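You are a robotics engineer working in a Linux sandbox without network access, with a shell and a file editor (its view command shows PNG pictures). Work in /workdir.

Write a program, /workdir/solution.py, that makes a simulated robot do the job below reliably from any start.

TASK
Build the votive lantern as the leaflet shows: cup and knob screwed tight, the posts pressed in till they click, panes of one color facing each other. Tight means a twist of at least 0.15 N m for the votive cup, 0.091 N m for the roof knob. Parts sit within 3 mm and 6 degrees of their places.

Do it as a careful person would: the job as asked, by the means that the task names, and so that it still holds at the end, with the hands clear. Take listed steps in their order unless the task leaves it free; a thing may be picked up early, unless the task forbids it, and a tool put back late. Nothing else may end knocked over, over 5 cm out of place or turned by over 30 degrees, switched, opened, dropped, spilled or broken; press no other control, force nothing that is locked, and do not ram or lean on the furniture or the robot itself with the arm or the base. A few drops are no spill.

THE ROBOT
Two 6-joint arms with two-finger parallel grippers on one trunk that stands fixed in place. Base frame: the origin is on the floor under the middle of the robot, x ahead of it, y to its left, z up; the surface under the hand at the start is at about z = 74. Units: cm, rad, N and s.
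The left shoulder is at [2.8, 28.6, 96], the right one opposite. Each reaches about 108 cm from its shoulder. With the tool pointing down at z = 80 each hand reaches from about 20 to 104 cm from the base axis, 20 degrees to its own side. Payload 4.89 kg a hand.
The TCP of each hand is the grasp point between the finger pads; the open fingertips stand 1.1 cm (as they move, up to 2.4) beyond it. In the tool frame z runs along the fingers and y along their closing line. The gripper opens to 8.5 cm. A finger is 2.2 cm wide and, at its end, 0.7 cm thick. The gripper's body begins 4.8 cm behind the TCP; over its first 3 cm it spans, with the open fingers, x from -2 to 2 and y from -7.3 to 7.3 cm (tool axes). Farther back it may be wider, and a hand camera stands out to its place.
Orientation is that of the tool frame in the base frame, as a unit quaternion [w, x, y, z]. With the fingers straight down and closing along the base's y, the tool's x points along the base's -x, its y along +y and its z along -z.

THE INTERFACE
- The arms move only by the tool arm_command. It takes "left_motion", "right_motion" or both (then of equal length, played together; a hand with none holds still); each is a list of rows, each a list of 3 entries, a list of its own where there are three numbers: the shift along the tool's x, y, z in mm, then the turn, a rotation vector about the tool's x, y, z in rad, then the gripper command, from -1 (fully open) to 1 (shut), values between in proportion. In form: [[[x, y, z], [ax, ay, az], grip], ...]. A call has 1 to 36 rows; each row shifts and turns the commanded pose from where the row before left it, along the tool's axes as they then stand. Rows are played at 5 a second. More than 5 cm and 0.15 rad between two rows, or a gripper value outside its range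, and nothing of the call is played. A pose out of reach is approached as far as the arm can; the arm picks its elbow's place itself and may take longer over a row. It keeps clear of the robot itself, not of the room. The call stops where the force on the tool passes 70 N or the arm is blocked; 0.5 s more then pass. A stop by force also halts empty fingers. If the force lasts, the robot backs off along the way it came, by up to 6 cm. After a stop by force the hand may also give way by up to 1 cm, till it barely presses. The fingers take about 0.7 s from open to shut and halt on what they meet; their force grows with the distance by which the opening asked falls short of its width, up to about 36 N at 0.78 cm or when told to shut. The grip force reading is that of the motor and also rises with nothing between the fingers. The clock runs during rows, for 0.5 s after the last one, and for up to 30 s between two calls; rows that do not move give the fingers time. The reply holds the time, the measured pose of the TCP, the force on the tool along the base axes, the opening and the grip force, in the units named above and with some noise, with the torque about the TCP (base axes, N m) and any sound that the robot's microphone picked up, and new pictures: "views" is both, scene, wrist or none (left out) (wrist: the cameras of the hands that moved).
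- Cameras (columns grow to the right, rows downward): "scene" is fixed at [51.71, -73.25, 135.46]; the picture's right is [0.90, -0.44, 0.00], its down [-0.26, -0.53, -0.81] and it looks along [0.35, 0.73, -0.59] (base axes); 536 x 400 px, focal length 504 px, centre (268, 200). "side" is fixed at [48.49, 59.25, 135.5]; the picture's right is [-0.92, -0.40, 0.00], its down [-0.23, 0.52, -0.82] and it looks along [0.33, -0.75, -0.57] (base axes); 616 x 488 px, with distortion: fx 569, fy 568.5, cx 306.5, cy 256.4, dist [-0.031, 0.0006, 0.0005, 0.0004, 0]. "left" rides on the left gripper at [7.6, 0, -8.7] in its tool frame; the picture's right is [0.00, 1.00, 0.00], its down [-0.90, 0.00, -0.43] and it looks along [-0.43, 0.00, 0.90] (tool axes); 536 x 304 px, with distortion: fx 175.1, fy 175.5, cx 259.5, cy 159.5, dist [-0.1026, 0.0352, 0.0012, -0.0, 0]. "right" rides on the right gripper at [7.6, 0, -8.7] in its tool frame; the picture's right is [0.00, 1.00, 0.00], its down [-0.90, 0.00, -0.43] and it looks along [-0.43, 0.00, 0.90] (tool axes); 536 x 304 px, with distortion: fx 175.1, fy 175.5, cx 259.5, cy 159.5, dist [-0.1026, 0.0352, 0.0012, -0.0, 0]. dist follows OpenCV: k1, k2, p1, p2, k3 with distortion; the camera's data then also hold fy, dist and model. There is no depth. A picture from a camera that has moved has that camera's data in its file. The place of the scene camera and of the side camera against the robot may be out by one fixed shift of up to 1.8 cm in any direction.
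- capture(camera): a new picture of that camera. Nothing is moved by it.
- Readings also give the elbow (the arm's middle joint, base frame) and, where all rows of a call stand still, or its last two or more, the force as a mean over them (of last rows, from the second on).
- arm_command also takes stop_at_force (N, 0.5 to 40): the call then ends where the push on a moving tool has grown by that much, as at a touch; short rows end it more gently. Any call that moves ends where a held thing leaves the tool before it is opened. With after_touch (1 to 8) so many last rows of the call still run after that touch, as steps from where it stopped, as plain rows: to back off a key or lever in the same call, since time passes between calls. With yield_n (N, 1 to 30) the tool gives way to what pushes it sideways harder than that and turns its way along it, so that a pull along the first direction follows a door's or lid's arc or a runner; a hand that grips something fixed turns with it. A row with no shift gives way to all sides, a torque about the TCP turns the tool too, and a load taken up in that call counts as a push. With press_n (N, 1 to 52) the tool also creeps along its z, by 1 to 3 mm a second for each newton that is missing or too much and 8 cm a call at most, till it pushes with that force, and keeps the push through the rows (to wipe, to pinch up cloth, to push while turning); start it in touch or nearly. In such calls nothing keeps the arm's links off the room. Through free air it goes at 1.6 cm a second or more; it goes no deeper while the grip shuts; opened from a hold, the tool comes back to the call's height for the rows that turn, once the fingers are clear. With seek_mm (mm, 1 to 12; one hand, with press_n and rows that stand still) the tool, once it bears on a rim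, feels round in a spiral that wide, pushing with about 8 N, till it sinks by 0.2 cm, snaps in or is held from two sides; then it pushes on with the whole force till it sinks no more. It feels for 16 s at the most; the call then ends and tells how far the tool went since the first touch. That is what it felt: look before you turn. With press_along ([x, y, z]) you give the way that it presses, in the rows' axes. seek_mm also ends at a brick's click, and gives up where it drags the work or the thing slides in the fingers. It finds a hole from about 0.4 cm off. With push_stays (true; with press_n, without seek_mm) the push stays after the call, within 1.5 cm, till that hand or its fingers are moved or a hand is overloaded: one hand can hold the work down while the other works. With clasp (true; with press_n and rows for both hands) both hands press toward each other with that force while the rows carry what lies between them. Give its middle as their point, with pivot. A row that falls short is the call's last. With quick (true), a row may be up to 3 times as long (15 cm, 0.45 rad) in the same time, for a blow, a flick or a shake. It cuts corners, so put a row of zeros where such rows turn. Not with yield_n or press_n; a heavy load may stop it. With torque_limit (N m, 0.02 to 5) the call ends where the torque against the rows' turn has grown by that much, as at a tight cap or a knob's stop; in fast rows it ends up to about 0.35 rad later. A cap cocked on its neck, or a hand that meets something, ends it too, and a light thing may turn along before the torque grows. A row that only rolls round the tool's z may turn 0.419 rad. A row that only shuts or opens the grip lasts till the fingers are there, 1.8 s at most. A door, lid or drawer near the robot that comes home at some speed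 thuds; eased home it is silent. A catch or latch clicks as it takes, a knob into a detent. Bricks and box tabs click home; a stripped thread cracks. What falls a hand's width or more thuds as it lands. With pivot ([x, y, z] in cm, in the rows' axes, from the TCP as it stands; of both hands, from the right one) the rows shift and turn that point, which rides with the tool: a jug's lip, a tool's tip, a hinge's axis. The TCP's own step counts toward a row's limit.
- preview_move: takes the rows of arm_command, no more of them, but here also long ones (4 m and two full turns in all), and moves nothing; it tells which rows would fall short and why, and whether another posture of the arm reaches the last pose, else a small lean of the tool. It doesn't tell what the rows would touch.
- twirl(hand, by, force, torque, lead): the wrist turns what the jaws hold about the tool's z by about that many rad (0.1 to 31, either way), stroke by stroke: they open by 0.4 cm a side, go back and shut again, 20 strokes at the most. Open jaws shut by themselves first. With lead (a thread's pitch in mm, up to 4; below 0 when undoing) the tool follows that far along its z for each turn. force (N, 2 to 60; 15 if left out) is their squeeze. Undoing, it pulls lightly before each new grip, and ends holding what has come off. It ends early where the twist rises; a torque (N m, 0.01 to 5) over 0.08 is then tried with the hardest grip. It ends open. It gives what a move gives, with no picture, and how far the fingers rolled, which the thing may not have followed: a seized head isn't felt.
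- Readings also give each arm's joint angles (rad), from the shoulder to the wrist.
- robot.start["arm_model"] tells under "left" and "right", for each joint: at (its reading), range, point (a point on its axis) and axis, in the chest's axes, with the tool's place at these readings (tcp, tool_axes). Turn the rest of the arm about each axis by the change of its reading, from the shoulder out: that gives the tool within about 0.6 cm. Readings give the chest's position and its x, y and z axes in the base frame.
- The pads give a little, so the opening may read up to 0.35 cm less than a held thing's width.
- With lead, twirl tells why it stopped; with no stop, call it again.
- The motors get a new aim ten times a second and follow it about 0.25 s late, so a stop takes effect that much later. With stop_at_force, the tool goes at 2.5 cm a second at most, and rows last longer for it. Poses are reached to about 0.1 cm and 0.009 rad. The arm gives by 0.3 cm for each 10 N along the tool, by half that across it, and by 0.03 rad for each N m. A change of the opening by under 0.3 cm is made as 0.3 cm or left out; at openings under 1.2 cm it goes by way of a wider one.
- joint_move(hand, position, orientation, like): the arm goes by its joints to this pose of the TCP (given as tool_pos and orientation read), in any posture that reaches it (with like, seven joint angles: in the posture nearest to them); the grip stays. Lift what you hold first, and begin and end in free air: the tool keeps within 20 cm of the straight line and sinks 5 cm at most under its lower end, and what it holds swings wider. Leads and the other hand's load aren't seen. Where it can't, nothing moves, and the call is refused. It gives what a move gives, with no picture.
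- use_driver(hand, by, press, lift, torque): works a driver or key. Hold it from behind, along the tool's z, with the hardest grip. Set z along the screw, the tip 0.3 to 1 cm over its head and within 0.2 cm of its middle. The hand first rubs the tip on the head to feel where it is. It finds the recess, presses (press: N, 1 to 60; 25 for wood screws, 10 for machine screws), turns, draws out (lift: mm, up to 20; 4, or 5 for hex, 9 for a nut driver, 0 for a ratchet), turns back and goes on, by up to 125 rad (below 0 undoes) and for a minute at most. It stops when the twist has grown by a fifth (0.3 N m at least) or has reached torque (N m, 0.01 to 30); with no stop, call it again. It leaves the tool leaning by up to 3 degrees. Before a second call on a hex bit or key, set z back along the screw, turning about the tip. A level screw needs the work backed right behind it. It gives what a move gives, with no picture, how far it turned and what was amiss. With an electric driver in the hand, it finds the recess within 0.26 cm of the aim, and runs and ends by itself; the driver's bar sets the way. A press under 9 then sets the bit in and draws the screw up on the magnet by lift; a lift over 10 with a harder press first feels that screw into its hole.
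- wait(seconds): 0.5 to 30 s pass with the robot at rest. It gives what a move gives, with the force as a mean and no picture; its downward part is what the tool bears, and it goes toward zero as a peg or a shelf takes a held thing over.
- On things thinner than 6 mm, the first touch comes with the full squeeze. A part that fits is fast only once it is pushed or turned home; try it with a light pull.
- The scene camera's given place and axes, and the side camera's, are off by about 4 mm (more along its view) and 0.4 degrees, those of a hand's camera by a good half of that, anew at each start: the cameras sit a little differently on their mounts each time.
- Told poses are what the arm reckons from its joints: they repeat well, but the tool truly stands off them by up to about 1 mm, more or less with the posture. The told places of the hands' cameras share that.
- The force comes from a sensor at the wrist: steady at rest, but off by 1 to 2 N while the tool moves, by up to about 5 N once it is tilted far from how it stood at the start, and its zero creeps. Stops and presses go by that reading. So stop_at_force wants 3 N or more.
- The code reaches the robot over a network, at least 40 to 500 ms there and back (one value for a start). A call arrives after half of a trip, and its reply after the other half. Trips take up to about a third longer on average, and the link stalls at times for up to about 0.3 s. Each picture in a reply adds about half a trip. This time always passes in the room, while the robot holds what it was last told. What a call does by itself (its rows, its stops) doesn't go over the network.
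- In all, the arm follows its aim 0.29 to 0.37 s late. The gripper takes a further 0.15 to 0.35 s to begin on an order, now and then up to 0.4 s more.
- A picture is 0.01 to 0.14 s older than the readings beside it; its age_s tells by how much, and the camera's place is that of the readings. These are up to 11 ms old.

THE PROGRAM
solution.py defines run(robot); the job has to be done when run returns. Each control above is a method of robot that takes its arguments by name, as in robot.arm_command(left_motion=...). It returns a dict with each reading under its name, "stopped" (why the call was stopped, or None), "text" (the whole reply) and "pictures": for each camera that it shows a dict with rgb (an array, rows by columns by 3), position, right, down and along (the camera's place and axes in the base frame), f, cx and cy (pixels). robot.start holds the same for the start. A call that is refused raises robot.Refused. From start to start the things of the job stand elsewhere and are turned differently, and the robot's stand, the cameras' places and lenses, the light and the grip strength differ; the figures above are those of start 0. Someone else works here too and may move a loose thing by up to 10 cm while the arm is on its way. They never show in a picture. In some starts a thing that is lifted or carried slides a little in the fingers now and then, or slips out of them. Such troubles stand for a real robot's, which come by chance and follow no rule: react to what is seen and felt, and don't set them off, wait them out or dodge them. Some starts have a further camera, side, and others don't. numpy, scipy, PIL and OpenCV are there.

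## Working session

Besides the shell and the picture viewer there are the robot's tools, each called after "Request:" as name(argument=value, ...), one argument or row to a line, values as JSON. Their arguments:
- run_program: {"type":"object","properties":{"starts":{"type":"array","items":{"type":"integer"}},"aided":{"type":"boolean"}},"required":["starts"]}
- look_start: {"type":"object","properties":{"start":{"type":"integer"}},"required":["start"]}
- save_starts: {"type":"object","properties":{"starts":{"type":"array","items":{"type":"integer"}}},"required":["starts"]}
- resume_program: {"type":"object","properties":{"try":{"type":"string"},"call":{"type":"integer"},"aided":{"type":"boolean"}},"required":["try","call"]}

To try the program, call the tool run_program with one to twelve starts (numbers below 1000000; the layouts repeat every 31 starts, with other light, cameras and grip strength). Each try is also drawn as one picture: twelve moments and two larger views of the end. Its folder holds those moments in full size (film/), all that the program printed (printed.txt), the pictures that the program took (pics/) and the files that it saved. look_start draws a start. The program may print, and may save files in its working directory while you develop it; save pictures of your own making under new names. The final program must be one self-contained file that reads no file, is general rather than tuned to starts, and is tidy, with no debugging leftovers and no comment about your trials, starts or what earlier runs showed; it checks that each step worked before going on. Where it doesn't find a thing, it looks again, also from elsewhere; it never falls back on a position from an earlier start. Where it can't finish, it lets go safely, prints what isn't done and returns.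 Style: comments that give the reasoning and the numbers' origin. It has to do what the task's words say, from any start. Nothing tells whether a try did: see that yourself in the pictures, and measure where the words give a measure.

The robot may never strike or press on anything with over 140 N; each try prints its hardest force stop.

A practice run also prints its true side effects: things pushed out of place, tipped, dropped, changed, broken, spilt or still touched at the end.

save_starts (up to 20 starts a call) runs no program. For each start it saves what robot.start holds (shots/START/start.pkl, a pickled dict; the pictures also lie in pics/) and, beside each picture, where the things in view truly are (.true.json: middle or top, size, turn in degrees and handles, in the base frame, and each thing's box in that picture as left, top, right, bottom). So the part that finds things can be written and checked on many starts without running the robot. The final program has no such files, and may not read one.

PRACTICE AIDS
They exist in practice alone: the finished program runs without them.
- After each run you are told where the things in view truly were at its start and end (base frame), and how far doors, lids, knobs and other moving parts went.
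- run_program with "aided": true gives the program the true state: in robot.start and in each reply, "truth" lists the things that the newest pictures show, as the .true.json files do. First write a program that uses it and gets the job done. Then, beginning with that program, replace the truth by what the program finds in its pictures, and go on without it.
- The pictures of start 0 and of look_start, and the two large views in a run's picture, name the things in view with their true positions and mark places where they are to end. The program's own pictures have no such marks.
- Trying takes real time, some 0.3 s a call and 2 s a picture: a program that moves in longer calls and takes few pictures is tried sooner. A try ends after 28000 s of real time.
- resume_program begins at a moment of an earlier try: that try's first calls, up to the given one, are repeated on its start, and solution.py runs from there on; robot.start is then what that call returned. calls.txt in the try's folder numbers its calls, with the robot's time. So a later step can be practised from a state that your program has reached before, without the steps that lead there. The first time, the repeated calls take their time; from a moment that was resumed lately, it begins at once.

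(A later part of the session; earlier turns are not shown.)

```bash
cd /workdir; cat dev/src/70_handle.py
```

```text
# ------------------------------------------------------ picking and placing

# A way to pinch a part: the point between the pads and the closing lines (both in the
# part's frame), how far under that point the fingertips reach, the width between the
# pads, the opening asked, how far short of its seat the part must be let go, and a cost.
Hold = collections.namedtuple("Hold", "centre closings sink width asked short cost", defaults=(0, 0, 0))
ANY_WAY = np.array([[math.cos(k * math.pi / 12), math.sin(k * math.pi / 12), 0] for k in range(24)])
ALONG_X, ALONG_Y, SQUARELY = ANY_WAY[::12], ANY_WAY[6::12], ANY_WAY[::6]
PANE_HOLDS = [Hold((0, 0, 8.5), ALONG_Y, 1.5, 0.3),
              # By its edges, a pane is reached farther off, but the fingers meet the posts.
              Hold((0, 0, 9.0), ALONG_X, 0.8, 7.6, asked=7.3, short=2.8, cost=5)]
HOLDS = {
    CUP: [Hold((0, 0, 2.4), ANY_WAY, 1.4, 4.5)],
    CANDLE: [Hold((0, 0, 3.3), ANY_WAY, 1.1, 3.8, asked=3.45)],   # wax gets half the squeeze
    POST: [Hold((0, 0, 8.5), SQUARELY, 1.4, 1.6)],
    ORANGE_PANE: PANE_HOLDS,
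    GREEN_PANE: PANE_HOLDS,
    FRAME: [Hold(4.55 * way + 0.6 * UP, [way, -way], 0.4, 2.1) for way in SQUARELY],
    ROOF: [Hold((0, 0, 4.2), ANY_WAY, 0.75, 3.4)],
    KNOB: [Hold((0, 0, 1.4), ANY_WAY, 1.15, 2.55)]}
LEANS = (0, 0.15, -0.15, 0.3, -0.3, 0.45, -0.45, 0.6, -0.6, 0.75, -0.75, 0.9, -0.9)

# hover is the height over the grasp at which the fingers are clear of the part.
Grasp = collections.namedtuple("Grasp", "arm hold in_hand hover seat")


class Seat:
    """A place for a part: a pose on a carrier, or on the table if that is None.

    entry is the height over it of the face on which the part lands if it misses, and
    rest the height at which it lies before it is screwed or pressed home. rim tells
    that a part that is off the middle catches with its outer edge.
    """

    def __init__(self, shape, carrier, local, entry=1.0, rest=0.0, rim=False):
        self.shape, self.carrier, self.local = shape, carrier, local
        self.entry, self.rest, self.rim = entry, rest, rim
        self.over = entry + SLACK.get(shape, 0) + 1.5   # here even a part that slid hangs free
        self.tolerance = min(0.5, 0.6 * (entry - rest))

    @property
    def at(self):
        return self.carrier.at @ self.local if self.carrier else self.local

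    def poses(self):
        """All the poses in which a part is at home there."""
        ways = WAYS[self.shape] or len(ANY_WAY)
        return [self.at @ pose(yaw=2 * math.pi * k / ways) for k in range(ways)]

    def nearest(self, part):
        """The pose at home that is most like the part's present one."""
        yaw, ways = yaw_of(inverse(self.at) @ part.at), WAYS[self.shape]
        return self.at @ pose(yaw=yaw - wrap(yaw, 2 * math.pi / ways) if ways else yaw)

    def holds(self, part):
        """Whether a part is believed to lie here."""
        error = inverse(shifted(self.nearest(part), UP * self.rest)) @ part.at
        return np.linalg.norm(error[:3, 3]) < 0.45 and np.linalg.norm(rotvec(error)) < 0.12

    def take(self, part):
        part.at = shifted(self.nearest(part), UP * self.rest)
        part.ride_on(self.carrier)


class Handler(Workplace):
    """Moves one part at a time to its seat, and makes good what goes wrong on the way."""

    # ---- choosing a grasp

    def choose_grasp(self, part, seat):
        """The hand and hold that reach both a part and a seat most easily, or None."""
        heights = carry(part.at, part.shape.corners)[:, 2]
        options = []
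        for arm, hold, lean in itertools.product(self.arms, HOLDS[part.shape], LEANS):
            point = carry(part.at, hold.centre)
            point[2] = max(point[2] - hold.sink, heights.min() + min(0.2, np.ptp(heights) / 8))
            hover = heights.max() - point[2] + 2.5
            for closing in hold.closings @ part.at[:3, :3].T:
                if abs(closing[2]) > 0.45:
                    continue
                tool = pinch(point, closing, lean, hold.width)
                lift = max(hover, 3.5 + SLACK.get(part.shape, 0))
                cost = strain(arm.side, [tool, shifted(tool, UP * lift)])
                if cost < math.inf:
                    cost += hold.cost + 0.3 * (arm is not self.busy) + 10 * abs(closing[2])
                    cost += 0.02 * max(-arm.side * point[1], 0)   # reaching across the other arm
                    options.append((cost, Grasp(arm, hold, inverse(tool) @ part.at, hover, seat), tool))
        spaces = {arm: self.space(arm, part) for arm in self.arms}
        own = Space(1, [part], self.parking(self.arms[1]))
        best, least = None, math.inf
        for cost, grasp, tool in sorted(options, key=lambda option: option[0]):
            if cost > least - 0.3:
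                break
            cost += self.pick_cost(spaces[grasp.arm], own, tool, grasp)
            if cost < least:
                cost += self.choose_home(spaces[grasp.arm], grasp, grasp.in_hand, tool)[0]
            if cost < least:
                best, least = grasp, cost
        return best

    @staticmethod
    def pick_cost(space, own, tool, grasp):
        """The cost of a tool pose at a part, by the room on the way down to it."""
        opening = min(grasp.hold.width + 2.0, WIDE_OPEN)
        way = [shifted(tool, UP * height) for height in np.linspace(0, grasp.hover, 4)]
        gap = min([space.clearance(at, opening, floor=0.6) for at in way]
                  + [space.clearance(shifted(way[-1], UP * k), WIDE_OPEN) - 0.5 for k in (0, 4, 8)])
        if gap < 0.25 or min(own.gap(hand_shape(opening), at) for at in way) < 0.1:
            return math.inf
        return 2 * max(1.2 - gap, 0)

    @staticmethod
    def choose_home(space, grasp, in_hand, start):
        """The cheapest of a seat's poses for a part held in this way, as (cost, pose)."""
        options = []
        for home in grasp.seat.poses():
            goal = home @ inverse(in_hand)
            cost = strain(space.side, [shifted(goal, UP * k) for k in (grasp.hold.short, grasp.seat.over)])
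            options.append((cost + 0.1 * np.linalg.norm(rotvec(inverse(start) @ goal)), goal, home))
        best, opening = (math.inf, None), min(grasp.hold.width + 1.2, WIDE_OPEN)
        for cost, goal, home in sorted(options, key=lambda option: option[0]):
            if cost >= best[0]:
                break
            # The fingers need room to open there.
            gap = min(space.clearance(shifted(goal, UP * (grasp.hold.short + k)), opening, floor=0.3)
                      for k in (0, 1.5, 3))
            cost += math.inf if gap < 0.08 else 2 * max(0.8 - gap, 0)
            if cost < best[0]:
                best = (cost, home)
        return best

    def spare_seat(self, part):
        """A free place near the robot, where a part that lies awkwardly is easy to take again."""
        points = self.space(self.arms[0], part).points[:, :2]
        spots = np.array(list(itertools.product(range(56, 72, 3), range(-39, 40, 3))), float)
        merit = (np.minimum(cdist(spots, points).min(axis=1), 14)
                 - 0.05 * np.linalg.norm(spots - part.middle()[:2], axis=1))
        stands = part.shape in WIDE_PARTS or (part.shape not in SLACK and lean_of(part.at) < 0.5)
        stance = pose(UP * TABLE) if stands else lying(part.shape, math.pi)
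        shift = spots[merit.argmax()] - carry(stance, part.shape.middle)[:2]
        return Seat(part.shape, None, shifted(stance, [*shift, 0]))

    # ---- picking

    def approach(self, part, seat):
        """Brings a hand over a part and makes sure of its place; gives the grasp."""
        for _ in range(6):
            grasp = self.choose_grasp(part, seat) or self.choose_grasp(part, self.spare_seat(part))
            if grasp is None:
                raise Trouble(f"no hand can take the {part.name} as it lies")
            planned, whole = part.at, part.carrier or part
            grasp.arm.fingers(WIDE_OPEN)
            view = self.view_from(grasp.arm, shifted(planned @ inverse(grasp.in_hand), UP * grasp.hover))
            if not self.refit(whole, view):
                self.find_again(whole)
            elif not self.refit(part, view, play=0.15):
                self.find_again(part)
            elif apart(planned, part.at) < 1.0:
                return grasp
        raise Trouble(f"the {part.name} could not be made out from close by")

    def pick(self, part, grasp):
        """Takes a part in the fingers and lifts it clear."""
        arm, hold = grasp.arm, grasp.hold
        tool = part.at @ inverse(grasp.in_hand)
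        arm.fingers(min(hold.width + 2.0, WIDE_OPEN))
        arm.go(shifted(tool, UP * grasp.hover))
        flat = carry(part.at, part.shape.corners)[:, 2].max() < TABLE + 0.6
        touched = arm.feel(shifted(tool, -UP * 0.8 * flat), force=5)
        if touched and apart(arm.tool, tool) > 0.6:
            raise Trouble(f"the fingers met something over the {part.name}")
        if touched:
            # The tips grow longer as they shut, and are to end just at the top.
            arm.go(shifted(arm.aim, UP * 0.5 * (fingertip(hold.width) - fingertip(arm.opening))))
        arm.fingers(hold.asked)
        if not hold.asked + 0.12 < arm.read("opening") or abs(arm.opening - hold.width) > 0.45:
            raise Trouble(f"the fingers closed to {arm.opening} cm on the {part.name}")
        arm.held, arm.in_hand = part, grasp.in_hand
        part.ride_on(None)
        arm.rise(3.5 + SLACK.get(part.shape, 0))

    # ---- placing

    def measure_held(self, arm, view, loose):
        """Corrects the pose of the held part, which can slide down between the pads.

        The camera sees a long part nearly end on, so its slide is left to touch, and a
        small shift of the others is put down to the picture's errors. With loose, a
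        slide to the side and a swing are allowed for as well, and any shift counts.
        """
        part, before = arm.held, arm.held.at
        if part.shape in SLACK and not loose:
            return
        closing = arm.tool[:3, 1]
        level = unit(np.cross(closing, UP))
        play = (0.3 if loose else 0.05, 0.04, 0.15 if part.shape in SLACK else 1.0,
                0.004, 0.03 if loose else 0.004,
                0.05 if part.shape is ROOF else 0.004)   # its round boss can turn between the pads
        share, tried = fit(part, [view], self.known, play, reaches=(1.5, 0.8, 0.4, 0.2, 0.15),
                           axes=np.array([level, closing, np.cross(level, closing)]).T)
        if share > 0.3 and tried >= 10 and (loose or apart(before, part.at) > 0.35):
            arm.in_hand = inverse(arm.tool) @ part.at
        part.at = arm.tool @ arm.in_hand

    def line_up(self, grasp, loose):
        """Brings the held part over its seat by sight; gives the tool's pose at the seat."""
        arm, part, seat = grasp.arm, grasp.arm.held, grasp.seat
        stand = self.base if seat.carrier is self.roof else seat.carrier
        wide = part.shape in WIDE_PARTS
        for attempt in range(6):
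            _, home = self.choose_home(self.space(arm), grasp, arm.in_hand, arm.aim)
            if home is None:
                raise Trouble(f"the {part.name} can't be brought to its place as it is held")
            hover = shifted(home @ inverse(arm.in_hand), UP * seat.over)
            if stand and wide and attempt == 0:
                self.sight_past(arm, hover)
                continue
            view = self.view_from(arm, hover)
            self.measure_held(arm, view, loose or wide)
            if stand and not wide and not self.refit(stand, view):
                self.find_again(stand)
                continue
            if seat.carrier is self.roof:
                self.refit(self.roof, view, play=0.15)
            goal = seat.nearest(part) @ inverse(arm.in_hand)
            error = inverse(arm.tool) @ shifted(goal, UP * seat.over)
            if np.linalg.norm(error[:3, 3]) < 0.3 and np.linalg.norm(rotvec(error)) < 0.025:
                return goal
        raise Trouble(f"the {part.name} could not be lined up with its place")

    def sight_past(self, arm, hover):
        """A wide part hides the lantern under it, so that is looked at from beside."""
        for aside in ([-9, 0, 0], [0, 13, 0], [0, -13, 0]):
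            at = shifted(hover, (hover[:3, :3] @ aside) * [1, 1, 0] + UP * 2)
            if (strain(arm.side, [at]) < math.inf
                    and self.space(arm).clearance(at, arm.opening, self.loads(arm)) > 1):
                view = self.view_from(arm, at)
                self.measure_held(arm, view, True)
                if self.refit(self.base, view) > 40:
                    return
        self.find_again(self.base)

    def lower(self, grasp, goal):
        """Lowers the held part by touch; gives how high over its seat it came to rest.

        Where it catches, it gives way to the push from the side, and moves off
        the rim that it bears on, which the torque at the wrist locates.
        """
        arm, part, seat, short = grasp.arm, grasp.arm.held, grasp.seat, grasp.hold.short
        arm.go(shifted(goal, UP * seat.over))
        zero = arm.wrench()
        for _ in range(7):
            arm.feel(shifted(goal, UP * (short or -0.8)), force=7)
            height = arm.tool[2, 3] - goal[2, 3] - (short or seat.rest)
            if height < seat.tolerance:
                break
            arm.play([shifted(arm.aim, -UP * 0.3)])
            force, torque = arm.wrench() - zero
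            torque = 100 * torque - np.cross((part.at - arm.tool)[:3, 3], force)
            contact = np.cross(UP, torque) / max(force[2], 4)
            aside = np.clip(0.03 * force, -0.12, 0.12) * [1, 1, 0]
            if seat.rim and np.linalg.norm(contact) > 0.8:
                aside -= 0.06 * unit(contact)
            goal = shifted(goal, aside)
            arm.go(shifted(goal, UP * (arm.tool[2, 3] - goal[2, 3] + 0.3)))
            if np.linalg.norm(aside) < 0.03 and force[2] > 3:
                break
        return height

    def gauge(self, grasp, height):
        """A long part stopped high: tells whether it has merely slid, and is in its seat.

        Else it stands on the face round the seat. That gives its length under the
        fingers, and a picture then gives the place of its foot.
        """
        arm, part, seat = grasp.arm, grasp.arm.held, grasp.seat
        slide = height + (grasp.hold.short or seat.rest) - seat.entry
        if slide < -0.5:
            return height < SLACK[part.shape] or seat.entry < 2
        arm.in_hand = inverse(arm.tool) @ shifted(part.at, -UP * slide)
        self.measure_held(arm, arm.look(self.known), True)
        return seat.entry < 2 and np.linalg.norm((part.at - seat.at)[:2, 3]) < 0.15

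    def push(self, arm, force):
        """Presses down in small steps till a click or a force, then eases off."""
        clicks, start = arm.clicks, arm.aim
        for _ in range(12):
            # The arm gives about 5 mm for 10 N, so a step adds some 6 N.
            arm.play([shifted(arm.aim, -UP * 0.3)] * 2)
            if arm.clicks > clicks or arm.read("contact_force")[2] > force:
                break
        arm.play(line(arm.aim, shifted(start, UP * (arm.tool[2, 3] - start[2, 3] + 0.1)), 0.5))

    def place(self, grasp):
        """Brings the held part into the grasp's seat and lets go."""
        arm, part, seat = grasp.arm, grasp.arm.held, grasp.seat
        asides = ((0, 0), (0, 0), (0.15, 0), (-0.15, 0), (0, 0.12), (0, -0.12))
        for attempt, aside in enumerate(asides):
            goal = self.line_up(grasp, loose=attempt > 0)
            goal = shifted(goal, (goal[:3, :3] @ [*aside, 0]) * [1, 1, 0])
            clicks = arm.clicks
            height = self.lower(grasp, goal)
            if part.shape is POST and seat.carrier is self.base:
                self.push(arm, 20)
            if (height < seat.tolerance or arm.clicks > clicks
                    or part.shape in SLACK and self.gauge(grasp, height)):
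                break
            print(f"The {part.name} stopped {height:.1f} cm over its seat; trying again.")
            arm.rise(goal[2, 3] + seat.over - arm.aim[2, 3])
        else:
            raise Trouble(f"the {part.name} does not go into its place")
        arm.held = None
        arm.fingers(min(grasp.hold.width + 1.2, WIDE_OPEN))
        seat.take(part)
        arm.rise(grasp.hover + 1)

    # ---- the whole move

    def install(self, part, seat):
        """Moves a part to its seat and sees that it is there; after a mishap, takes it anew."""
        for _ in range(8):
            grasp = self.approach(part, seat)
            arm = grasp.arm
            origin = Seat(part.shape, part.carrier, entry=1.7 if part.carrier else 1.0,
                          local=inverse(part.carrier.at) @ part.at if part.carrier else part.at)
            try:
                self.pick(part, grasp)
                self.place(grasp)
                arm.fingers(WIDE_OPEN)
                if self.seen(part, arm.look(self.known)) is False:
                    self.find_again(part)
            except Trouble as trouble:
                print(f"Trouble: {trouble}.")
                self.let_go(grasp._replace(seat=origin), part)
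                self.find_again(part)
            if seat.holds(part):
                seat.take(part)
                return
        raise Trouble(f"the {part.name} could not be put in its place")

    def let_go(self, grasp, part):
        """Frees the hand after a mishap; a part that it still holds goes to the grasp's seat."""
        arm = grasp.arm
        try:
            if arm.held:
                arm.rise(2)
                self.place(grasp)
                return
        except Trouble:
            if arm.held:
                arm.held = None
                arm.feel(shifted(arm.aim, -UP * 25))
        arm.fingers(min(grasp.hold.width + 1.2, WIDE_OPEN))
        arm.rise(grasp.hover + 1)
        if not part.carrier:
            # Till it is seen, it is taken to have come straight down.
            part.at = shifted(part.at, UP * (TABLE - carry(part.at, part.shape.corners)[:, 2].min()))
```

```bash
cd /workdir; cat dev/src/80_job.py dev/rec.py
```

```text
# ----------------------------------------------------------------- the job

class Job(Handler):
    """The leaflet's steps. Heights of seats are over the foot of what carries them."""

    def reach_lantern(self, point, width, closings, leans):
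        """The arm and pose that pinch a point on the lantern most easily."""
        options = []
        for arm, closing, lean in itertools.product(self.arms, closings, leans):
            tool = pinch(point, closing, lean, width)
            cost = strain(arm.side, [tool, shifted(tool, UP * 5)]) + 0.3 * (arm is not self.busy)
            options.append((cost, arm, tool))
        spaces = {arm: self.space(arm) for arm in self.arms}
        for cost, arm, tool in sorted(options, key=lambda option: option[0]):
            if cost < math.inf and spaces[arm].clearance(shifted(tool, UP * 3), round(width + 1.2, 1)) > 0.2:
                return arm, tool
        raise Trouble("no hand reaches the lantern from above")

    def over_lantern(self, part, point, width, closings, leans):
        """Brings a hand over a point of a seated part by sight; gives it and the pose there."""
        for _ in range(4):
            arm, tool = self.reach_lantern(carry(part.at, point), width,
                                           closings @ part.at[:3, :3].T, leans)
            before = part.at
            arm.fingers(WIDE_OPEN)
            view = self.view_from(arm, shifted(tool, UP * 5))
            if not self.refit(self.base, view):
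                self.find_again(self.base)
            elif apart(before, part.at) < 1:
                if part.carrier is self.roof:
                    self.refit(self.roof, view, play=0.15)
                return arm, shifted(tool, carry(part.at, point) - carry(before, point))
        raise Trouble("the lantern could not be made out from close by")

    def press_post(self, post):
        """The grip slips at about 24 N, so a stiffer post is pressed on its shoulders."""
        for _ in range(3):
            arm, tool = self.over_lantern(post, UP * SHOULDER, 0.9, SQUARELY, LEANS)
            clicks = arm.clicks
            arm.fingers(0.9)   # either side of the pin
            arm.go(shifted(tool, UP * 3))
            if arm.feel(shifted(tool, -UP * 0.6)):
                self.push(arm, 52)
            arm.rise(4)
            if arm.clicks > clicks:
                return
        raise Trouble("a post did not click")

    def screw(self, part, seat, turns, torque):
        """Turns a part that lies on its thread; tells whether it came tight after about its turns."""
        hold = HOLDS[part.shape][0]
        arm, tool = self.over_lantern(part, hold.centre - UP * hold.sink, hold.width, ANY_WAY, [0])
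        arm.fingers(hold.width + 1.6)
        arm.go(shifted(tool, UP * 3))
        arm.feel(tool)
        start, turned, tight = arm.aim, 0, False
        for _ in range(8):
            turned += arm.twirl(15)
            arm.follow(self.space(arm).join([arm.aim, shifted(start, -UP * min(0.1 * turned, seat.rest))]))
            if arm.met_twist and turned < turns / 2:
                print(f"The {part.name} binds after {turned:.1f} turns; undoing it.")
                arm.twirl(-2 * math.pi * (turned + 0.5))
                break
            tight = arm.met_twist and self.tighten(arm, part, torque)
            if tight or turned > turns + 3:
                break
        if tight:
            part.at = seat.nearest(part)
        arm.fingers(WIDE_OPEN)
        arm.rise(5)
        return tight

    @staticmethod
    def tighten(arm, part, torque):
        """Turns on in small steps; tells whether the wrist read a third more than the torque."""
        zero, opening = arm.wrench(), arm.opening
        arm.fingers(0)
        # A push of some 8 N keeps the loose base from turning along.
        arm.play([shifted(arm.aim, -UP * 0.4)])
        for _ in range(30):
            twist = (arm.wrench() - zero)[1, 2]
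            if twist > 1.33 * torque:
                print(f"The {part.name} is tight: {twist:.2f} N m.")
                break
            arm.play([arm.aim @ pose(yaw=0.05)])
        arm.play([shifted(arm.aim, UP * 0.4)])
        arm.fingers(opening)
        return twist > 1.33 * torque

    def fasten(self, part, seat, turns, torque):
        """Sets a part on its thread and screws it tight; if the thread does not take, anew."""
        for _ in range(3):
            self.install(part, seat)
            if self.screw(part, seat, turns, torque):
                return
        raise Trouble(f"the {part.name} did not come tight")

    # ---- the steps

    def fit_cup(self):
        self.fasten(self.cup, Seat(CUP, self.base, pose(UP * 3.0), rest=0.3), turns=2.8, torque=0.15)

    def fit_candle(self):
        self.install(self.candle, Seat(CANDLE, self.base, pose(UP * 4.6), entry=1.8, rim=True))

    def fit_posts(self):
        """The far sockets come first, so that no post stands in the way of the next."""
        seats = [Seat(POST, self.base, pose([x, y, 1.8]), entry=1.2, rest=0.13) for x, y in CORNERS]
        for post, seat in zip(sorted(self.posts, key=lambda post: post.at[0, 3]),
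                              sorted(seats, key=lambda seat: -seat.at[0, 3])):
            clicks = sum(arm.clicks for arm in self.arms)
            self.install(post, seat)
            if sum(arm.clicks for arm in self.arms) == clicks:
                self.press_post(post)
            post.at = seat.nearest(post)

    def fit_panes(self, shape, sides):
        panes = [pane for pane in self.panes if pane.shape is shape]
        for pane, side in zip(sorted(panes, key=lambda pane: pane.at[0, 3]), sides):
            place = pose(yaw=side * QUARTER) @ pose([0, PITCH, 3.0])
            self.install(pane, Seat(shape, self.base, place, entry=9.7, rim=True))

    def fit_frame(self):
        self.install(self.frame, Seat(FRAME, self.base, pose(UP * 12.7)))

    def fit_roof(self):
        self.install(self.roof, Seat(ROOF, self.base, pose(UP * 13.2), entry=0.7, rim=True))

    def fit_knob(self):
        self.fasten(self.knob, Seat(KNOB, self.roof, pose(UP * 4.8), rest=0.5), turns=5.8, torque=0.091)

    def steps(self):
        return [("finding the parts", self.survey),
                ("the cup", self.fit_cup),
                ("the candle", self.fit_candle),
                ("the posts", self.fit_posts),
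                ("the orange panes", lambda: self.fit_panes(ORANGE_PANE, (0, 2))),
                ("the green panes", lambda: self.fit_panes(GREEN_PANE, (1, 3))),
                ("the frame", self.fit_frame),
                ("the roof", self.fit_roof),
                ("the knob", self.fit_knob)]


def run(robot):
    job = Job(robot)
    left = job.steps()
    try:
        while left:
            left[0][1]()
            left.pop(0)
        print("The lantern is built.")
    except (Trouble, robot.Refused) as trouble:
        print(f"Stopped: {trouble}. Not done: {', '.join(name for name, _ in left)}.")
    try:
        if job.busy:
            job.park(job.busy)
    except (Trouble, robot.Refused) as trouble:
        print(f"A hand is not parked: {trouble}.")


# ======================= development recorder (not part of the solution) =======================
import pickle as _pk, time as _tm, traceback as _tb, builtins as _bi
_EV=[]; _TR={}; _LOGF=open('trace.txt','w'); _N=[0]; _T=[0]
def _log(*a): _LOGF.write(f'[{_N[0]:3d} {_T[0]:5.0f}] '+' '.join(str(x) for x in a)+'\n'); _LOGF.flush()
def print(*a): _log('PRINT',*a); _bi.print(f'[{_N[0]}]',*a)
np.set_printoptions(precision=2,suppress=True,linewidth=200)
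_NAME={'base':'lantern base','candle':'votive candle','orange pane':'orange glass pane','green pane':'green glass pane','frame':'lantern top frame','roof':'lantern roof','cup':'votive cup','post':'lantern post','knob':'roof knob','post holder':'lantern post holder','pane rack':'glass pane holder','leaflet':'lantern leaflet'}
_LAST=[[]]
class _Rob:
    def __init__(s,r): s._r=r; s.start=r.start; s.Refused=r.Refused
    def __getattr__(s,k):
        f=getattr(s._r,k)
        def g(**kw):
            r=f(**kw); _N[0]+=1; _T[0]=r.get('t',_T[0])
            if r.get('pictures'): _LAST[0]=r.get('truth',[])
            h=kw.get('hand') or ('left' if 'left_motion' in kw else 'right')
            ex=[l for l in r['text'].split('\n') if l and not l.startswith(('t:','left_','right_','chest','left joints','right joints','picture'))]
            if r['stopped'] and "row's line" in r['stopped']: ex=['touch']+[l for l in ex if "row's line" not in l]
            if k!='capture' and (ex and not r.get('pictures') or r['stopped'] or k!='arm_command' or np.abs(r[h+'_contact_force']).max()>4): _log('   ',k[:5],h[0],r[h+'_tool_pos'],'F',r[h+'_contact_force'],'T',r[h+'_ft_torque'],'op',r[h+'_opening'],str(ex)[:330])
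            return r
        return g
def _err(t):
    c=[x for x in _LAST[0] if x['name']==_NAME.get(t.name)]
    if not c: return 'no truth'
    m=t.middle(); x=min(c,key=lambda x:np.linalg.norm(np.array(x['centre'])-m)); w=WAYS.get(t.shape,1)
    return f"err {m-x['centre']} yaw {math.degrees(wrap(yaw_of(t.at)-math.radians(x['yaw']),2*math.pi/max(w,2))) if w else 0:.1f} tilt {math.degrees(lean_of(t.at)):.1f}/{x['tilt']}"
_fit=fit; _LF=[None]
def fit(*a,**k):
    r=_fit(*a,**k); _LF[0]=f'q {r[0]:.2f}/{r[1]}'; return r
def _wrap(cls,name,after=None,before=None):
    f=getattr(cls,name)
    def g(s,*a,**k):
        b=before(s,*a,**k) if before else None
        r=f(s,*a,**k)
        if after: after(s,r,b,*a,**k)
        return r
    setattr(cls,name,g)
def _looked(s,v,b,things):
    _EV.append(dict(n=_N[0],arm=s.name,picture=dict(s.reply['pictures'][s.name]),tool=s.tool,opening=s.opening,mount=s.camera.mount.copy(),truth=_LAST[0],held=s.held and s.held.name,things=[(t.name,t.at.copy()) for t in things]))
    for x in _LAST[0]:
        k=x['name']; c=np.array(x['centre']); old=_TR.setdefault(k,[])
        if not any(np.linalg.norm(c-o)<0.6 for o in old):
            if len(old)>=(4 if k=='lantern post' else 2 if 'glass pane' in k and 'holder' not in k else 1) and not (s.held and _NAME[s.held.name]==k): _log('  TRUTH new place',k,x['centre'],x['yaw'],x['tilt'])
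            old.append(c)
_wrap(Arm,'look',_looked)
_wrap(Workplace,'refit',lambda s,r,b,t,*a,**k:_log('  refit',t.name,_LF[0],'moved',(t.at-b)[:2,3],_err(t)),lambda s,t,*a,**k:t.at.copy())
_wrap(Workplace,'find',lambda s,r,b,t,*a,**k:_log('  find',t.name,r,t.middle(),_err(t) if len(s.known)>15 else ''))
def _mh(s,r,b,arm,*a,**k):
    if not arm.held: return
    d=inverse(b)@arm.in_hand; _log('  held',arm.held.name,_LF[0],'shift',arm.in_hand[:3,3]-b[:3,3],'rot',np.degrees(b[:3,:3]@rotvec(d)),_err(arm.held))
_wrap(Handler,'measure_held',_mh,lambda s,arm,*a,**k:arm.in_hand.copy())
_wrap(Workplace,'calibrate',lambda s,r,b,arm:_log('CAL',arm.name,_LF[0],arm.camera.mount[:3,3],np.degrees(rotvec(arm.camera.mount)),_err(s.base)))
def _cg(s,g,b,part,*a,**k):
    if g is None: return _log('GRASP none',part.name,f'cpu {_tm.process_time()-b:.1f}')
    t=part.at@inverse(g.in_hand); sp,ro,_=posture(g.arm.side,t)
    _log('GRASP',part.name,g.arm.name,part.middle(),f'w {g.hold.width} lean {math.pi-lean_of(t):.2f} spare {sp:.1f} roll {ro:.1f} cpu {_tm.process_time()-b:.1f}')
_wrap(Handler,'choose_grasp',_cg,lambda *a,**k:_tm.process_time())
_wrap(Workplace,'find_fallen',lambda s,r,b,t,*a,**k:_log('  fallen',t.name,r,t.middle(),'axis',t.at[:3,2],_err(t),f'cpu {_tm.process_time()-b:.1f}'),lambda *a,**k:_tm.process_time())
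_wrap(Sweep,'tumbled',lambda s,r,b,sh,*a,**k:_log('  tumbled',[(round(float(q),2),carry(at,sh.middle),at[:3,2]) for q,at in r]))
def _sn(s,r,b,t,v):
    o=np.concatenate([outline(p,v,s.known,0.3)[2] for p in t.group()])
    if t is not s.base: _log('  seen',t.name,r,f'{np.mean(~np.isnan(o)) if len(o) else 0:.2f}/{len(o)}',_err(t))
_wrap(Workplace,'seen',_sn)
_DROPS=dict(DROPS) if 'DROPS' in globals() else {}
_follow=Arm.follow
def _fl(s,poses):
    if s.held and s.held.name in _DROPS and apart(poses[-1],s.aim)>8:
        f=_DROPS.pop(s.held.name); part=s.held; k=max(1,int(len(poses)*f)); _follow(s,poses[:k]) if k>1 else None
        s.held=None; a=s.asked; s.asked=min(s.opening+0.9,8.5); s.play(poses[k:k+2] or [s.aim]); s.play([s.aim]*2); s.fingers(a)
        _log('INJECTED DROP',part.name,part.middle()); s.held=part; s.play([s.aim])
    _follow(s,poses)
Arm.follow=_fl
_run=run
def run(robot):
    try: _run(_Rob(robot))
    except Exception: print('CRASH',_tb.format_exc()[-700:])
    finally:
        _log('cpu',_tm.process_time())
        for e in _EV: e['picture']['rgb']=cv2.imencode('.png',e['picture']['rgb'])[1]
        _pk.dump(_EV,open('looks.pkl','wb'))
```

```bash
cd /workdir; tail -25 runs/017_start2/trace.txt | cut -c1-330; ls runs/017_start2
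```

```text
[139   379]     arm_c l [68.77, 17.33, 85.25] F [-4.8, 4.0, 24.5] T [0.1, 0.09, -0.01] op 1.6 ['heard: snap']
[144   388]   TRUTH new place lantern post [68.7, 17.3, 81.8] -2.0 0
[144   388]   seen post True 0.88/85 err [0.04 0.04 0.08] yaw 0.1 tilt 0.0/0
[144   388] GRASP post left [80.69 16.01 80.55] w 1.6 lean 0.00 spare 12.7 roll -0.1 cpu 0.0
[146   392]   refit post holder q 0.90/333 moved [-0.08  0.01] err [ 0.01  0.05 -0.  ] yaw 0.2 tilt 0.0/0
[146   392]   refit post q 0.97/70 moved [0.04 0.  ] err [0.05 0.01 0.05] yaw 0.2 tilt 0.0/0
[153   409]   held post q 0.97/70 shift [0. 0. 0.] rot [ 0.  0. -0.] err [-0.02  0.03  0.07] yaw 0.2 tilt 0.1/0
[153   409]   refit base q 0.86/364 moved [0.02 0.02] err [ 0.02 -0.    0.  ] yaw 0.2 tilt 0.0/0
[156   417]     arm_c l [68.47, 8.73, 85.46] F [-0.2, 0.1, 0.9] T [-0.02, -0.06, 0.02] op 1.6 ['touch']
[157   418]     arm_c l [68.49, 8.72, 85.45] F [-1.0, 0.4, 6.7] T [0.03, 0.03, 0.02] op 1.6 []
[158   420]     arm_c l [68.5, 8.71, 85.44] F [-2.5, 1.0, 13.5] T [0.07, 0.16, 0.01] op 1.6 []
[159   421]     arm_c l [68.54, 8.68, 85.42] F [-3.1, 1.6, 19.2] T [0.08, 0.21, 0.01] op 1.6 []
[160   422]     arm_c l [68.59, 8.68, 85.4] F [-2.0, 0.8, 24.8] T [0.12, 0.17, 0.02] op 1.6 []
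[165   431]   TRUTH new place lantern post [68.4, 8.8, 81.9] -2.0 0
[165   431]   seen post True 0.95/85 err [ 0.08 -0.04 -0.02] yaw 0.2 tilt 0.0/0
[167   434]   refit base q 0.86/432 moved [ 0.01 -0.  ] err [ 0.03 -0.01  0.  ] yaw 0.2 tilt 0.0/0
[170   440]     arm_c l [68.56, 8.74, 89.3] F [-0.2, 0.2, 1.2] T [-0.05, -0.02, 0.01] op 0.59 ['touch']
[171   441]     arm_c l [68.59, 8.73, 89.3] F [-0.8, 0.5, 6.5] T [-0.07, -0.02, 0.01] op 0.59 []
[172   443]     arm_c l [68.6, 8.73, 89.28] F [-0.5, 0.3, 12.7] T [-0.01, 0.11, 0.0] op 0.59 []
[173   444]     arm_c l [68.61, 8.72, 89.28] F [-1.2, 0.6, 18.5] T [-0.03, 0.06, 0.01] op 0.59 []
[174   445]     arm_c l [68.63, 8.72, 89.26] F [-2.1, 0.3, 24.7] T [0.05, 0.08, 0.02] op 0.59 []
[175   446]     arm_c l [68.62, 8.71, 89.18] F [-3.6, 1.4, 29.0] T [0.03, 0.24, 0.01] op 0.59 ['heard: snap']
[177   450]     arm_c l [68.58, 8.7, 92.18] F [-0.8, 0.1, 0.3] T [-0.02, -0.11, 0.0] op 1.01 ['stopped in row 3 (left hand): the held thing left the tool; the commanded pose is now the measured one']
[177   450] PRINT Stopped: the left hand was stopped: stopped in row 3 (left hand): the held thing left the tool; the commanded pose is now the measured one. Not done: the posts, the orange panes, the green panes, the frame, the roof, the knob.
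[178   456] cpu 15.884865785
calls.txt
film
film.png
looks.pkl
pics
printed.txt
solution.py
trace.txt
```

```bash
cd /workdir; grep -n "GRASP frame" runs/017_start10/trace.txt | head -2; n=$(grep -n "GRASP frame" runs/017_start10/trace.txt | head -1 | cut -d: -f1); sed -n "$n,+45p" runs/017_start10/trace.txt | cut -c1-200
```

```text
169:[308   704] GRASP frame left [97.53  5.22 74.61] w 2.1 lean 0.30 spare 2.2 roll -0.1 cpu 0.1
231:[419   890] GRASP frame left [96.82  5.4  74.61] w 2.1 lean 0.30 spare 2.9 roll -0.1 cpu 0.1
[308   704] GRASP frame left [97.53  5.22 74.61] w 2.1 lean 0.30 spare 2.2 roll -0.1 cpu 0.1
[311   719]   refit frame q 0.85/315 moved [-0.16  0.09] err [-0.03  0.01  0.01] yaw -0.4 tilt 0.0/0
[311   719]   refit frame q 0.84/315 moved [ 0. -0.] err [-0.03  0.01  0.01] yaw -0.4 tilt 0.0/0
[318   733]   held frame q 0.90/247 shift [-0.1   0.02  0.02] rot [ 0.01 -0.17 -0.09] err [0.   0.05 0.04] yaw 0.3 tilt 0.2/0
[318   733]   refit base q 0.80/302 moved [-0.06  0.19] err [-0.05  0.07  0.  ] yaw 0.2 tilt 0.0/0
[320   736]   held frame q 0.60/237 shift [-0.58 -0.02  0.17] rot [ 0.01  0.02 -0.12] err [0.59 0.06 0.  ] yaw 0.5 tilt 0.1/0
[322   738]   held frame q 0.59/236 shift [-0.01  0.02 -0.04] rot [ 0.04  0.02 -0.05] err [ 0.67 -0.   -0.  ] yaw -0.1 tilt 0.2/0
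[325   744]     arm_c l [80.71, 1.21, 90.52] F [-0.7, 0.8, 1.7] T [-0.14, -0.15, -0.02] op 2.09 ['touch']
[326   744]     arm_c l [80.68, 1.23, 90.5] F [-0.2, 0.2, 4.7] T [0.0, -0.33, -0.02] op 2.09 []
[327   746]     arm_c l [80.69, 1.22, 90.49] F [0.1, 0.2, 4.7] T [-0.11, -0.31, -0.01] op 2.09 []
[328   747] PRINT The frame stopped 1.1 cm over its seat; trying again.
[331   751]   held frame q 0.87/247 shift [ 0.6  -0.03 -0.17] rot [0.07 0.54 0.15] err [0.04 0.01 0.02] yaw 0.3 tilt 0.6/1
[331   751]   refit base q 0.87/312 moved [-0.02 -0.02] err [-0.07  0.06  0.  ] yaw 0.3 tilt 0.0/0
[333   754]   held frame q 0.62/236 shift [-0.61  0.04  0.24] rot [ 0.   -0.09  0.01] err [ 0.63 -0.02  0.04] yaw 0.3 tilt 0.2/0
[335   757]   held frame q 0.61/237 shift [ 0.02 -0.01 -0.01] rot [ 0.   -0.02 -0.02] err [ 0.62 -0.02  0.01] yaw 0.3 tilt 0.2/0
[338   761]     arm_c l [80.7, 1.21, 90.49] F [-1.3, 0.3, 2.1] T [0.0, -0.17, 0.0] op 2.09 ['touch']
[339   762]     arm_c l [80.66, 1.24, 90.48] F [-0.3, 0.5, 5.0] T [-0.04, -0.3, -0.02] op 2.09 []
[340   764]     arm_c l [80.67, 1.23, 90.47] F [-0.6, 0.5, 5.5] T [-0.04, -0.34, -0.02] op 2.09 []
[341   765] PRINT The frame stopped 1.0 cm over its seat; trying again.
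[344   769]   held frame q 0.86/248 shift [ 0.61 -0.01 -0.22] rot [0.03 0.39 0.04] err [-0.02  0.   -0.03] yaw 0.2 tilt 0.5/1
[344   769]   refit base q 0.87/311 moved [-0.01  0.02] err [-0.08  0.07  0.  ] yaw 0.2 tilt 0.0/0
[346   772]   held frame q 0.61/237 shift [-0.62  0.    0.18] rot [ 0.01  0.02 -0.06] err [ 0.61 -0.05  0.03] yaw 0.3 tilt 0.4/1
[348   774]   held frame q 0.62/236 shift [-0.    0.01  0.02] rot [ 0.01 -0.13  0.05] err [ 0.63 -0.03 -0.01] yaw 0.3 tilt 0.3/0
[351   779]     arm_c l [80.42, 1.19, 90.45] F [-0.4, 0.3, 1.1] T [0.01, -0.1, -0.02] op 2.09 ['touch']
[352   780]     arm_c l [80.46, 1.17, 90.45] F [0.2, 0.1, 4.6] T [-0.09, -0.33, 0.05] op 2.09 []
[353   782]     arm_c l [80.43, 1.2, 90.44] F [-0.2, 0.0, 4.7] T [0.04, -0.34, 0.01] op 2.09 []
[354   783] PRINT The frame stopped 1.0 cm over its seat; trying again.
[357   787]   held frame q 0.88/247 shift [ 0.62 -0.01 -0.26] rot [0.08 0.19 0.08] err [-0.03  0.06  0.06] yaw 0.2 tilt 0.2/0
[357   787]   refit base q 0.85/310 moved [0.01 0.  ] err [-0.06  0.07  0.  ] yaw 0.2 tilt 0.0/0
[359   790]   held frame q 0.63/237 shift [-0.63 -0.01  0.21] rot [ 0.03  0.07 -0.13] err [ 0.66  0.01 -0.02] yaw 0.3 tilt 0.2/0
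[361   792]   held frame q 0.63/236 shift [-0.01  0.03 -0.01] rot [ 0.04 -0.03 -0.01] err [ 0.69  0.03 -0.01] yaw 0.3 tilt 0.2/0
[364   797]     arm_c l [80.73, 1.17, 90.47] F [-0.4, 0.6, 1.5] T [-0.06, -0.11, -0.05] op 2.09 ['touch']
[365   798]     arm_c l [80.68, 1.22, 90.48] F [-0.7, -0.1, 4.6] T [0.04, -0.33, 0.0] op 2.09 []
[366   799]     arm_c l [80.73, 1.21, 90.47] F [-1.3, 0.7, 5.7] T [-0.05, -0.14, -0.02] op 2.09 []
[368   802]     arm_c l [80.7, 1.23, 90.44] F [-0.6, 0.3, 0.9] T [0.01, -0.1, -0.02] op 2.09 ['touch']
[369   803]     arm_c l [80.74, 1.21, 90.44] F [-0.3, -0.1, 5.6] T [0.03, -0.01, -0.01] op 2.09 []
[370   804]     arm_c l [80.73, 1.21, 90.44] F [-0.4, -0.2, 5.3] T [0.07, -0.29, 0.01] op 2.09 []
[371   805] PRINT The frame stopped 1.0 cm over its seat; trying again.
[374   810]   held frame q 0.87/249 shift [ 0.67 -0.04 -0.23] rot [0.08 0.31 0.03] err [-0.05  0.06  0.04] yaw 0.3 tilt 0.1/0
[374   810]   refit base q 0.86/305 moved [-0.03 -0.  ] err [-0.1   0.07  0.  ] yaw 0.0 tilt 0.0/0
[376   813]   held frame q 0.61/236 shift [-0.67  0.03  0.21] rot [ 0.    0.05 -0.04] err [ 0.7  -0.01  0.  ] yaw -0.1 tilt 0.2/0
[378   815]   held frame q 0.60/236 shift [ 0.03 -0.01  0.03] rot [-0.01 -0.09 -0.05] err [ 0.64  0.06 -0.04] yaw -0.1 tilt 0.1/0
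[381   820]     arm_c l [80.61, 1.37, 90.44] F [-0.6, 0.6, 1.1] T [-0.04, -0.05, -0.04] op 2.09 ['touch']
[382   821]     arm_c l [80.62, 1.36, 90.43] F [-0.6, 0.2, 4.4] T [-0.01, -0.38, -0.01] op 2.09 []
[383   822]     arm_c l [80.63, 1.36, 90.43] F [0.2, 0.7, 4.5] T [-0.09, -0.28, -0.04] op 2.09 []
[384   823] PRINT The frame stopped 1.0 cm over its seat; trying again.
```

```bash
cd /workdir; cat tmp/show.py; cat dev/data.py; export OMP_NUM_THREADS=1; python3 tmp/show.py 2 2 100,0,440,304 017_start10:318,320
```

```text
import sys; sys.path.insert(0,'dev'); from data import *
S=lib()
# show.py cols scale crop run:n ...
cols,s=int(sys.argv[1]),int(sys.argv[2]); crop=tuple(map(int,sys.argv[3].split(','))); ims=[]; C={}
for a in sys.argv[4:]:
    r,ns=a.split(':')
    if r not in C: C[r]=looks(S,r)
    for n in ns.split(','):
        v,T=replay(S,C[r][int(n)]); im=draw(S,v,T,T,crop,s,reach=0.3); cv2.putText(im,r[:3]+r[9:]+':'+n,(3,14),0,.5,(255,255,0),1); ims.append(im)
mont(ims,cols,'tmp/a.png')
"""dev: loads logged pictures with truth"""
import pickle,glob,sys,math,numpy as np,cv2
def lib(*parts):
    import types
    m=types.ModuleType('S')
    src=''.join(open(f).read() for f in sorted(glob.glob('/workdir/dev/src/*.py')) if not parts or any(p in f for p in parts))
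    open('/workdir/tmp/_lib.py','w').write(src)
    exec(compile(src,'/workdir/tmp/_lib.py','exec'),m.__dict__); return m
def things(S,truth):
    SH={'lantern base':S.BASE,'votive candle':S.CANDLE,'orange glass pane':S.ORANGE_PANE,'green glass pane':S.GREEN_PANE,'lantern top frame':S.FRAME,'lantern roof':S.ROOF,'votive cup':S.CUP,'lantern post':S.POST,'roof knob':S.KNOB,'lantern post holder':S.POST_HOLDER,'lantern leaflet':S.LEAFLET}
    out=[]
    for t in truth:
        sh=SH.get(t['name'],S.PANE_RACK if 'pane' in t['name'] else None)
        if sh is None: continue
        out.append(S.Thing(t['name'],sh,S.pose(t['centre'][:2]+[t['foot_top_z'][0]],yaw=math.radians(t['yaw']))@S.pose([0,-9.65*(sh is S.LEAFLET),0])))
    return out
def mont(ims,cols,f,s=1):
    ims=[cv2.resize(i,None,fx=s,fy=s,interpolation=cv2.INTER_CUBIC) if s!=1 else i for i in ims]
    while len(ims)%cols: ims.append(ims[0]*0)
    cv2.imwrite(f,np.vstack([np.hstack(ims[k:k+cols]) for k in range(0,len(ims),cols)])[...,::-1])
def q2R(S,q): return S.Rotation.from_quat(list(q[1:])+[q[0]]).as_matrix()
def mkview(S,l,cams,known=[]):
    tag,h,r,last=l
    H=S.Thing('hand',S.hand_shape(round(last[h+'_opening'],1)),S.pose(last[h+'_tool_pos'],q2R(S,last[h+'_orientation'])))
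    return S.View(r['pictures'][h],cams[h],H,list(known))
def draw(S,view,ths,scene,crop=None,s=3,reach=0.15,gamma=0.8):
    x0,y0,x1,y1=crop or (0,0,536,304)
    im=cv2.resize(view.rgb[y0:y1,x0:x1],None,fx=s,fy=s,interpolation=cv2.INTER_CUBIC)
    im=(255*np.clip(im/255.,0,1)**gamma).astype(np.uint8)
    for t in ths:
        P,g,o=S.outline(t,view,scene,reach)
        if not len(P): continue
        for p,oo in zip(view.project(P),o):
            x,y=((p-[x0,y0]+.5)*s-.5).round().astype(int)
            if 0<=x<im.shape[1]-1 and 0<=y<im.shape[0]-1: im[y:y+2,x:x+2]=(0,255,255) if abs(oo)<1.2 else (255,0,255)
    return im
def around(view,S,t,half):
    c=view.project(t.middle()[None])[0].round().astype(int); x=int(np.clip(c[0]-half,0,536-2*half)); y=int(np.clip(c[1]-half,0,304-2*half)); return (x,y,x+2*half,y+2*half)
def looks(S,run):
    E=pickle.load(open(f'/workdir/runs/{run}/looks.pkl','rb')); return {e['n']:e for e in E}
def shapes(S): return {'base':S.BASE,'candle':S.CANDLE,'orange pane':S.ORANGE_PANE,'green pane':S.GREEN_PANE,'frame':S.FRAME,'roof':S.ROOF,'cup':S.CUP,'post':S.POST,'knob':S.KNOB,'post holder':S.POST_HOLDER,'pane rack':S.PANE_RACK,'leaflet':S.LEAFLET}
def replay(S,e):
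    p=dict(e['picture']); p['rgb']=cv2.imdecode(p['rgb'],1); c=S.Camera(); c.mount=e['mount']
    T=[S.Thing(n,shapes(S)[n],at) for n,at in e['things']]
    v=S.View(p,c,S.Thing('hand',S.hand_shape(e['opening']),e['tool']),T); return v,T
def heldof(e,T):
    return min([t for t in T if t.name==e['held']],key=lambda t:np.linalg.norm(t.middle()-e['tool'][:3,3]))
```

View /workdir/tmp/a.png

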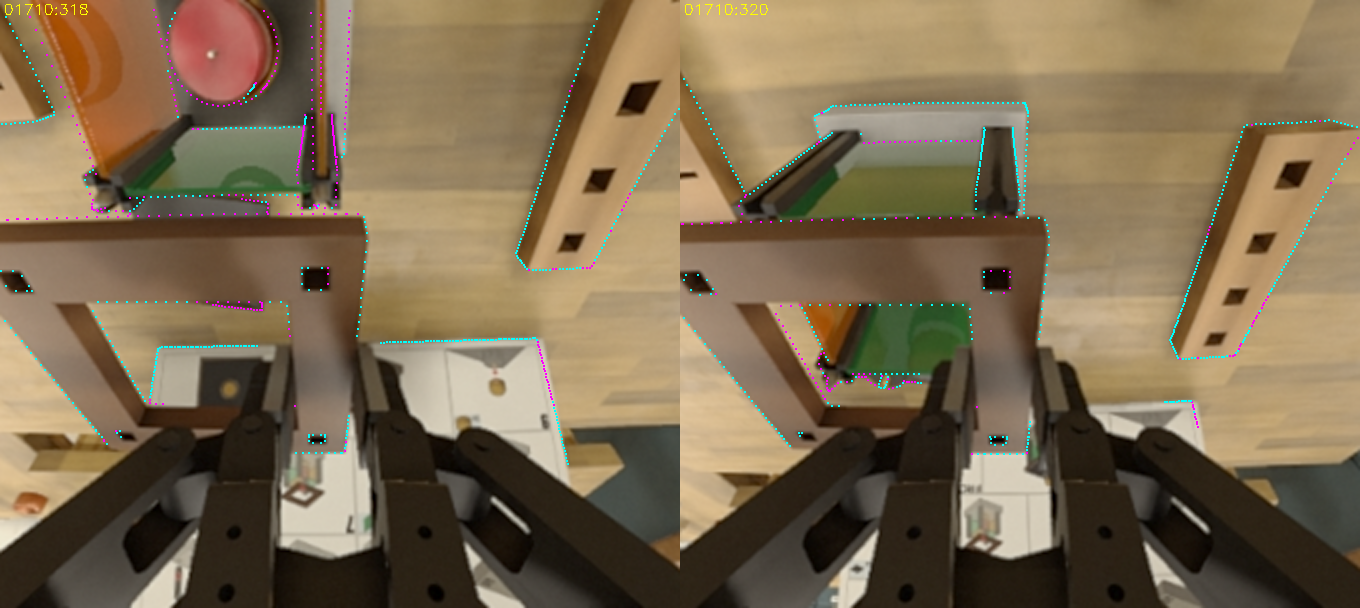

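```bash
cd /workdir; sed -n 166,180p runs/017_start2/calls.txt | cut -c1-220; grep -h -A14 "GRASP cup" runs/017_start2/trace.txt | cut -c1-190 | head -34
```

```text
166 432.3 s arm_command
167 433.6 s arm_command
168 435.7 s arm_command
169 436.9 s arm_command
170 440.2 s arm_command
171 441.4 s arm_command
172 442.7 s arm_command
173 444.0 s arm_command
174 445.2 s arm_command
175 446.5 s arm_command
176 448.8 s arm_command
177 450.0 s arm_command
178 456.0 s arm_command
[ 31    84] GRASP cup left [90.77 26.25 75.7 ] w 4.5 lean 0.00 spare 6.3 roll -0.0 cpu 0.1
[ 33    90]   refit cup q 0.67/60 moved [0.14 0.4 ] err [-0.18  0.04 -0.  ] yaw 0.0 tilt 0.0/0
[ 33    90]   refit cup q 0.73/60 moved [0.02 0.04] err [-0.16  0.09 -0.  ] yaw 0.0 tilt 0.0/0
[ 40   108]   held cup q 0.65/37 shift [0. 0. 0.] rot [-0. -0. -0.] err [-0.21 -0.05  0.06] yaw 0.0 tilt 0.2/0
[ 40   108]   refit base q 0.79/156 moved [ 0.26 -0.01] err [ 0.28 -0.02 -0.  ] yaw 0.1 tilt 0.0/0
[ 42   110]   held cup q 0.65/37 shift [0. 0. 0.] rot [-0. -0. -0.] err [-0.15  0.05  0.03] yaw 0.0 tilt 0.2/0
[ 42   110]   refit base q 0.77/160 moved [-0.02  0.  ] err [ 0.27 -0.01  0.  ] yaw 0.1 tilt 0.0/0
[ 45   115]     arm_c l [64.55, 13.24, 81.16] F [-0.6, 0.2, 0.8] T [-0.02, -0.14, 0.01] op 4.56 ['touch']
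[ 46   116]     arm_c l [64.56, 13.24, 81.16] F [-2.3, 0.6, 7.0] T [0.05, 0.0, 0.01] op 4.56 []
[ 47   118]     arm_c l [64.56, 13.24, 81.16] F [-2.0, 0.7, 6.9] T [0.03, 0.03, 0.01] op 4.56 []
[ 49   120]     arm_c l [64.49, 13.32, 81.15] F [0.3, 0.0, 0.9] T [-0.01, 0.02, 0.0] op 4.56 ['touch']
[ 50   121]     arm_c l [64.49, 13.32, 81.15] F [-1.9, 0.8, 7.3] T [0.01, 0.03, 0.0] op 4.56 []
[ 51   123]     arm_c l [64.5, 13.32, 81.15] F [-1.8, 1.1, 7.2] T [-0.03, 0.05, 0.0] op 4.56 []
[ 53   126]     arm_c l [64.52, 13.29, 81.15] F [0.3, -0.1, 1.1] T [0.02, 0.0, 0.01] op 4.56 ['touch']
[ 54   126]     arm_c l [64.52, 13.29, 81.15] F [-1.5, 0.8, 6.7] T [0.02, 0.07, 0.0] op 4.56 []
```

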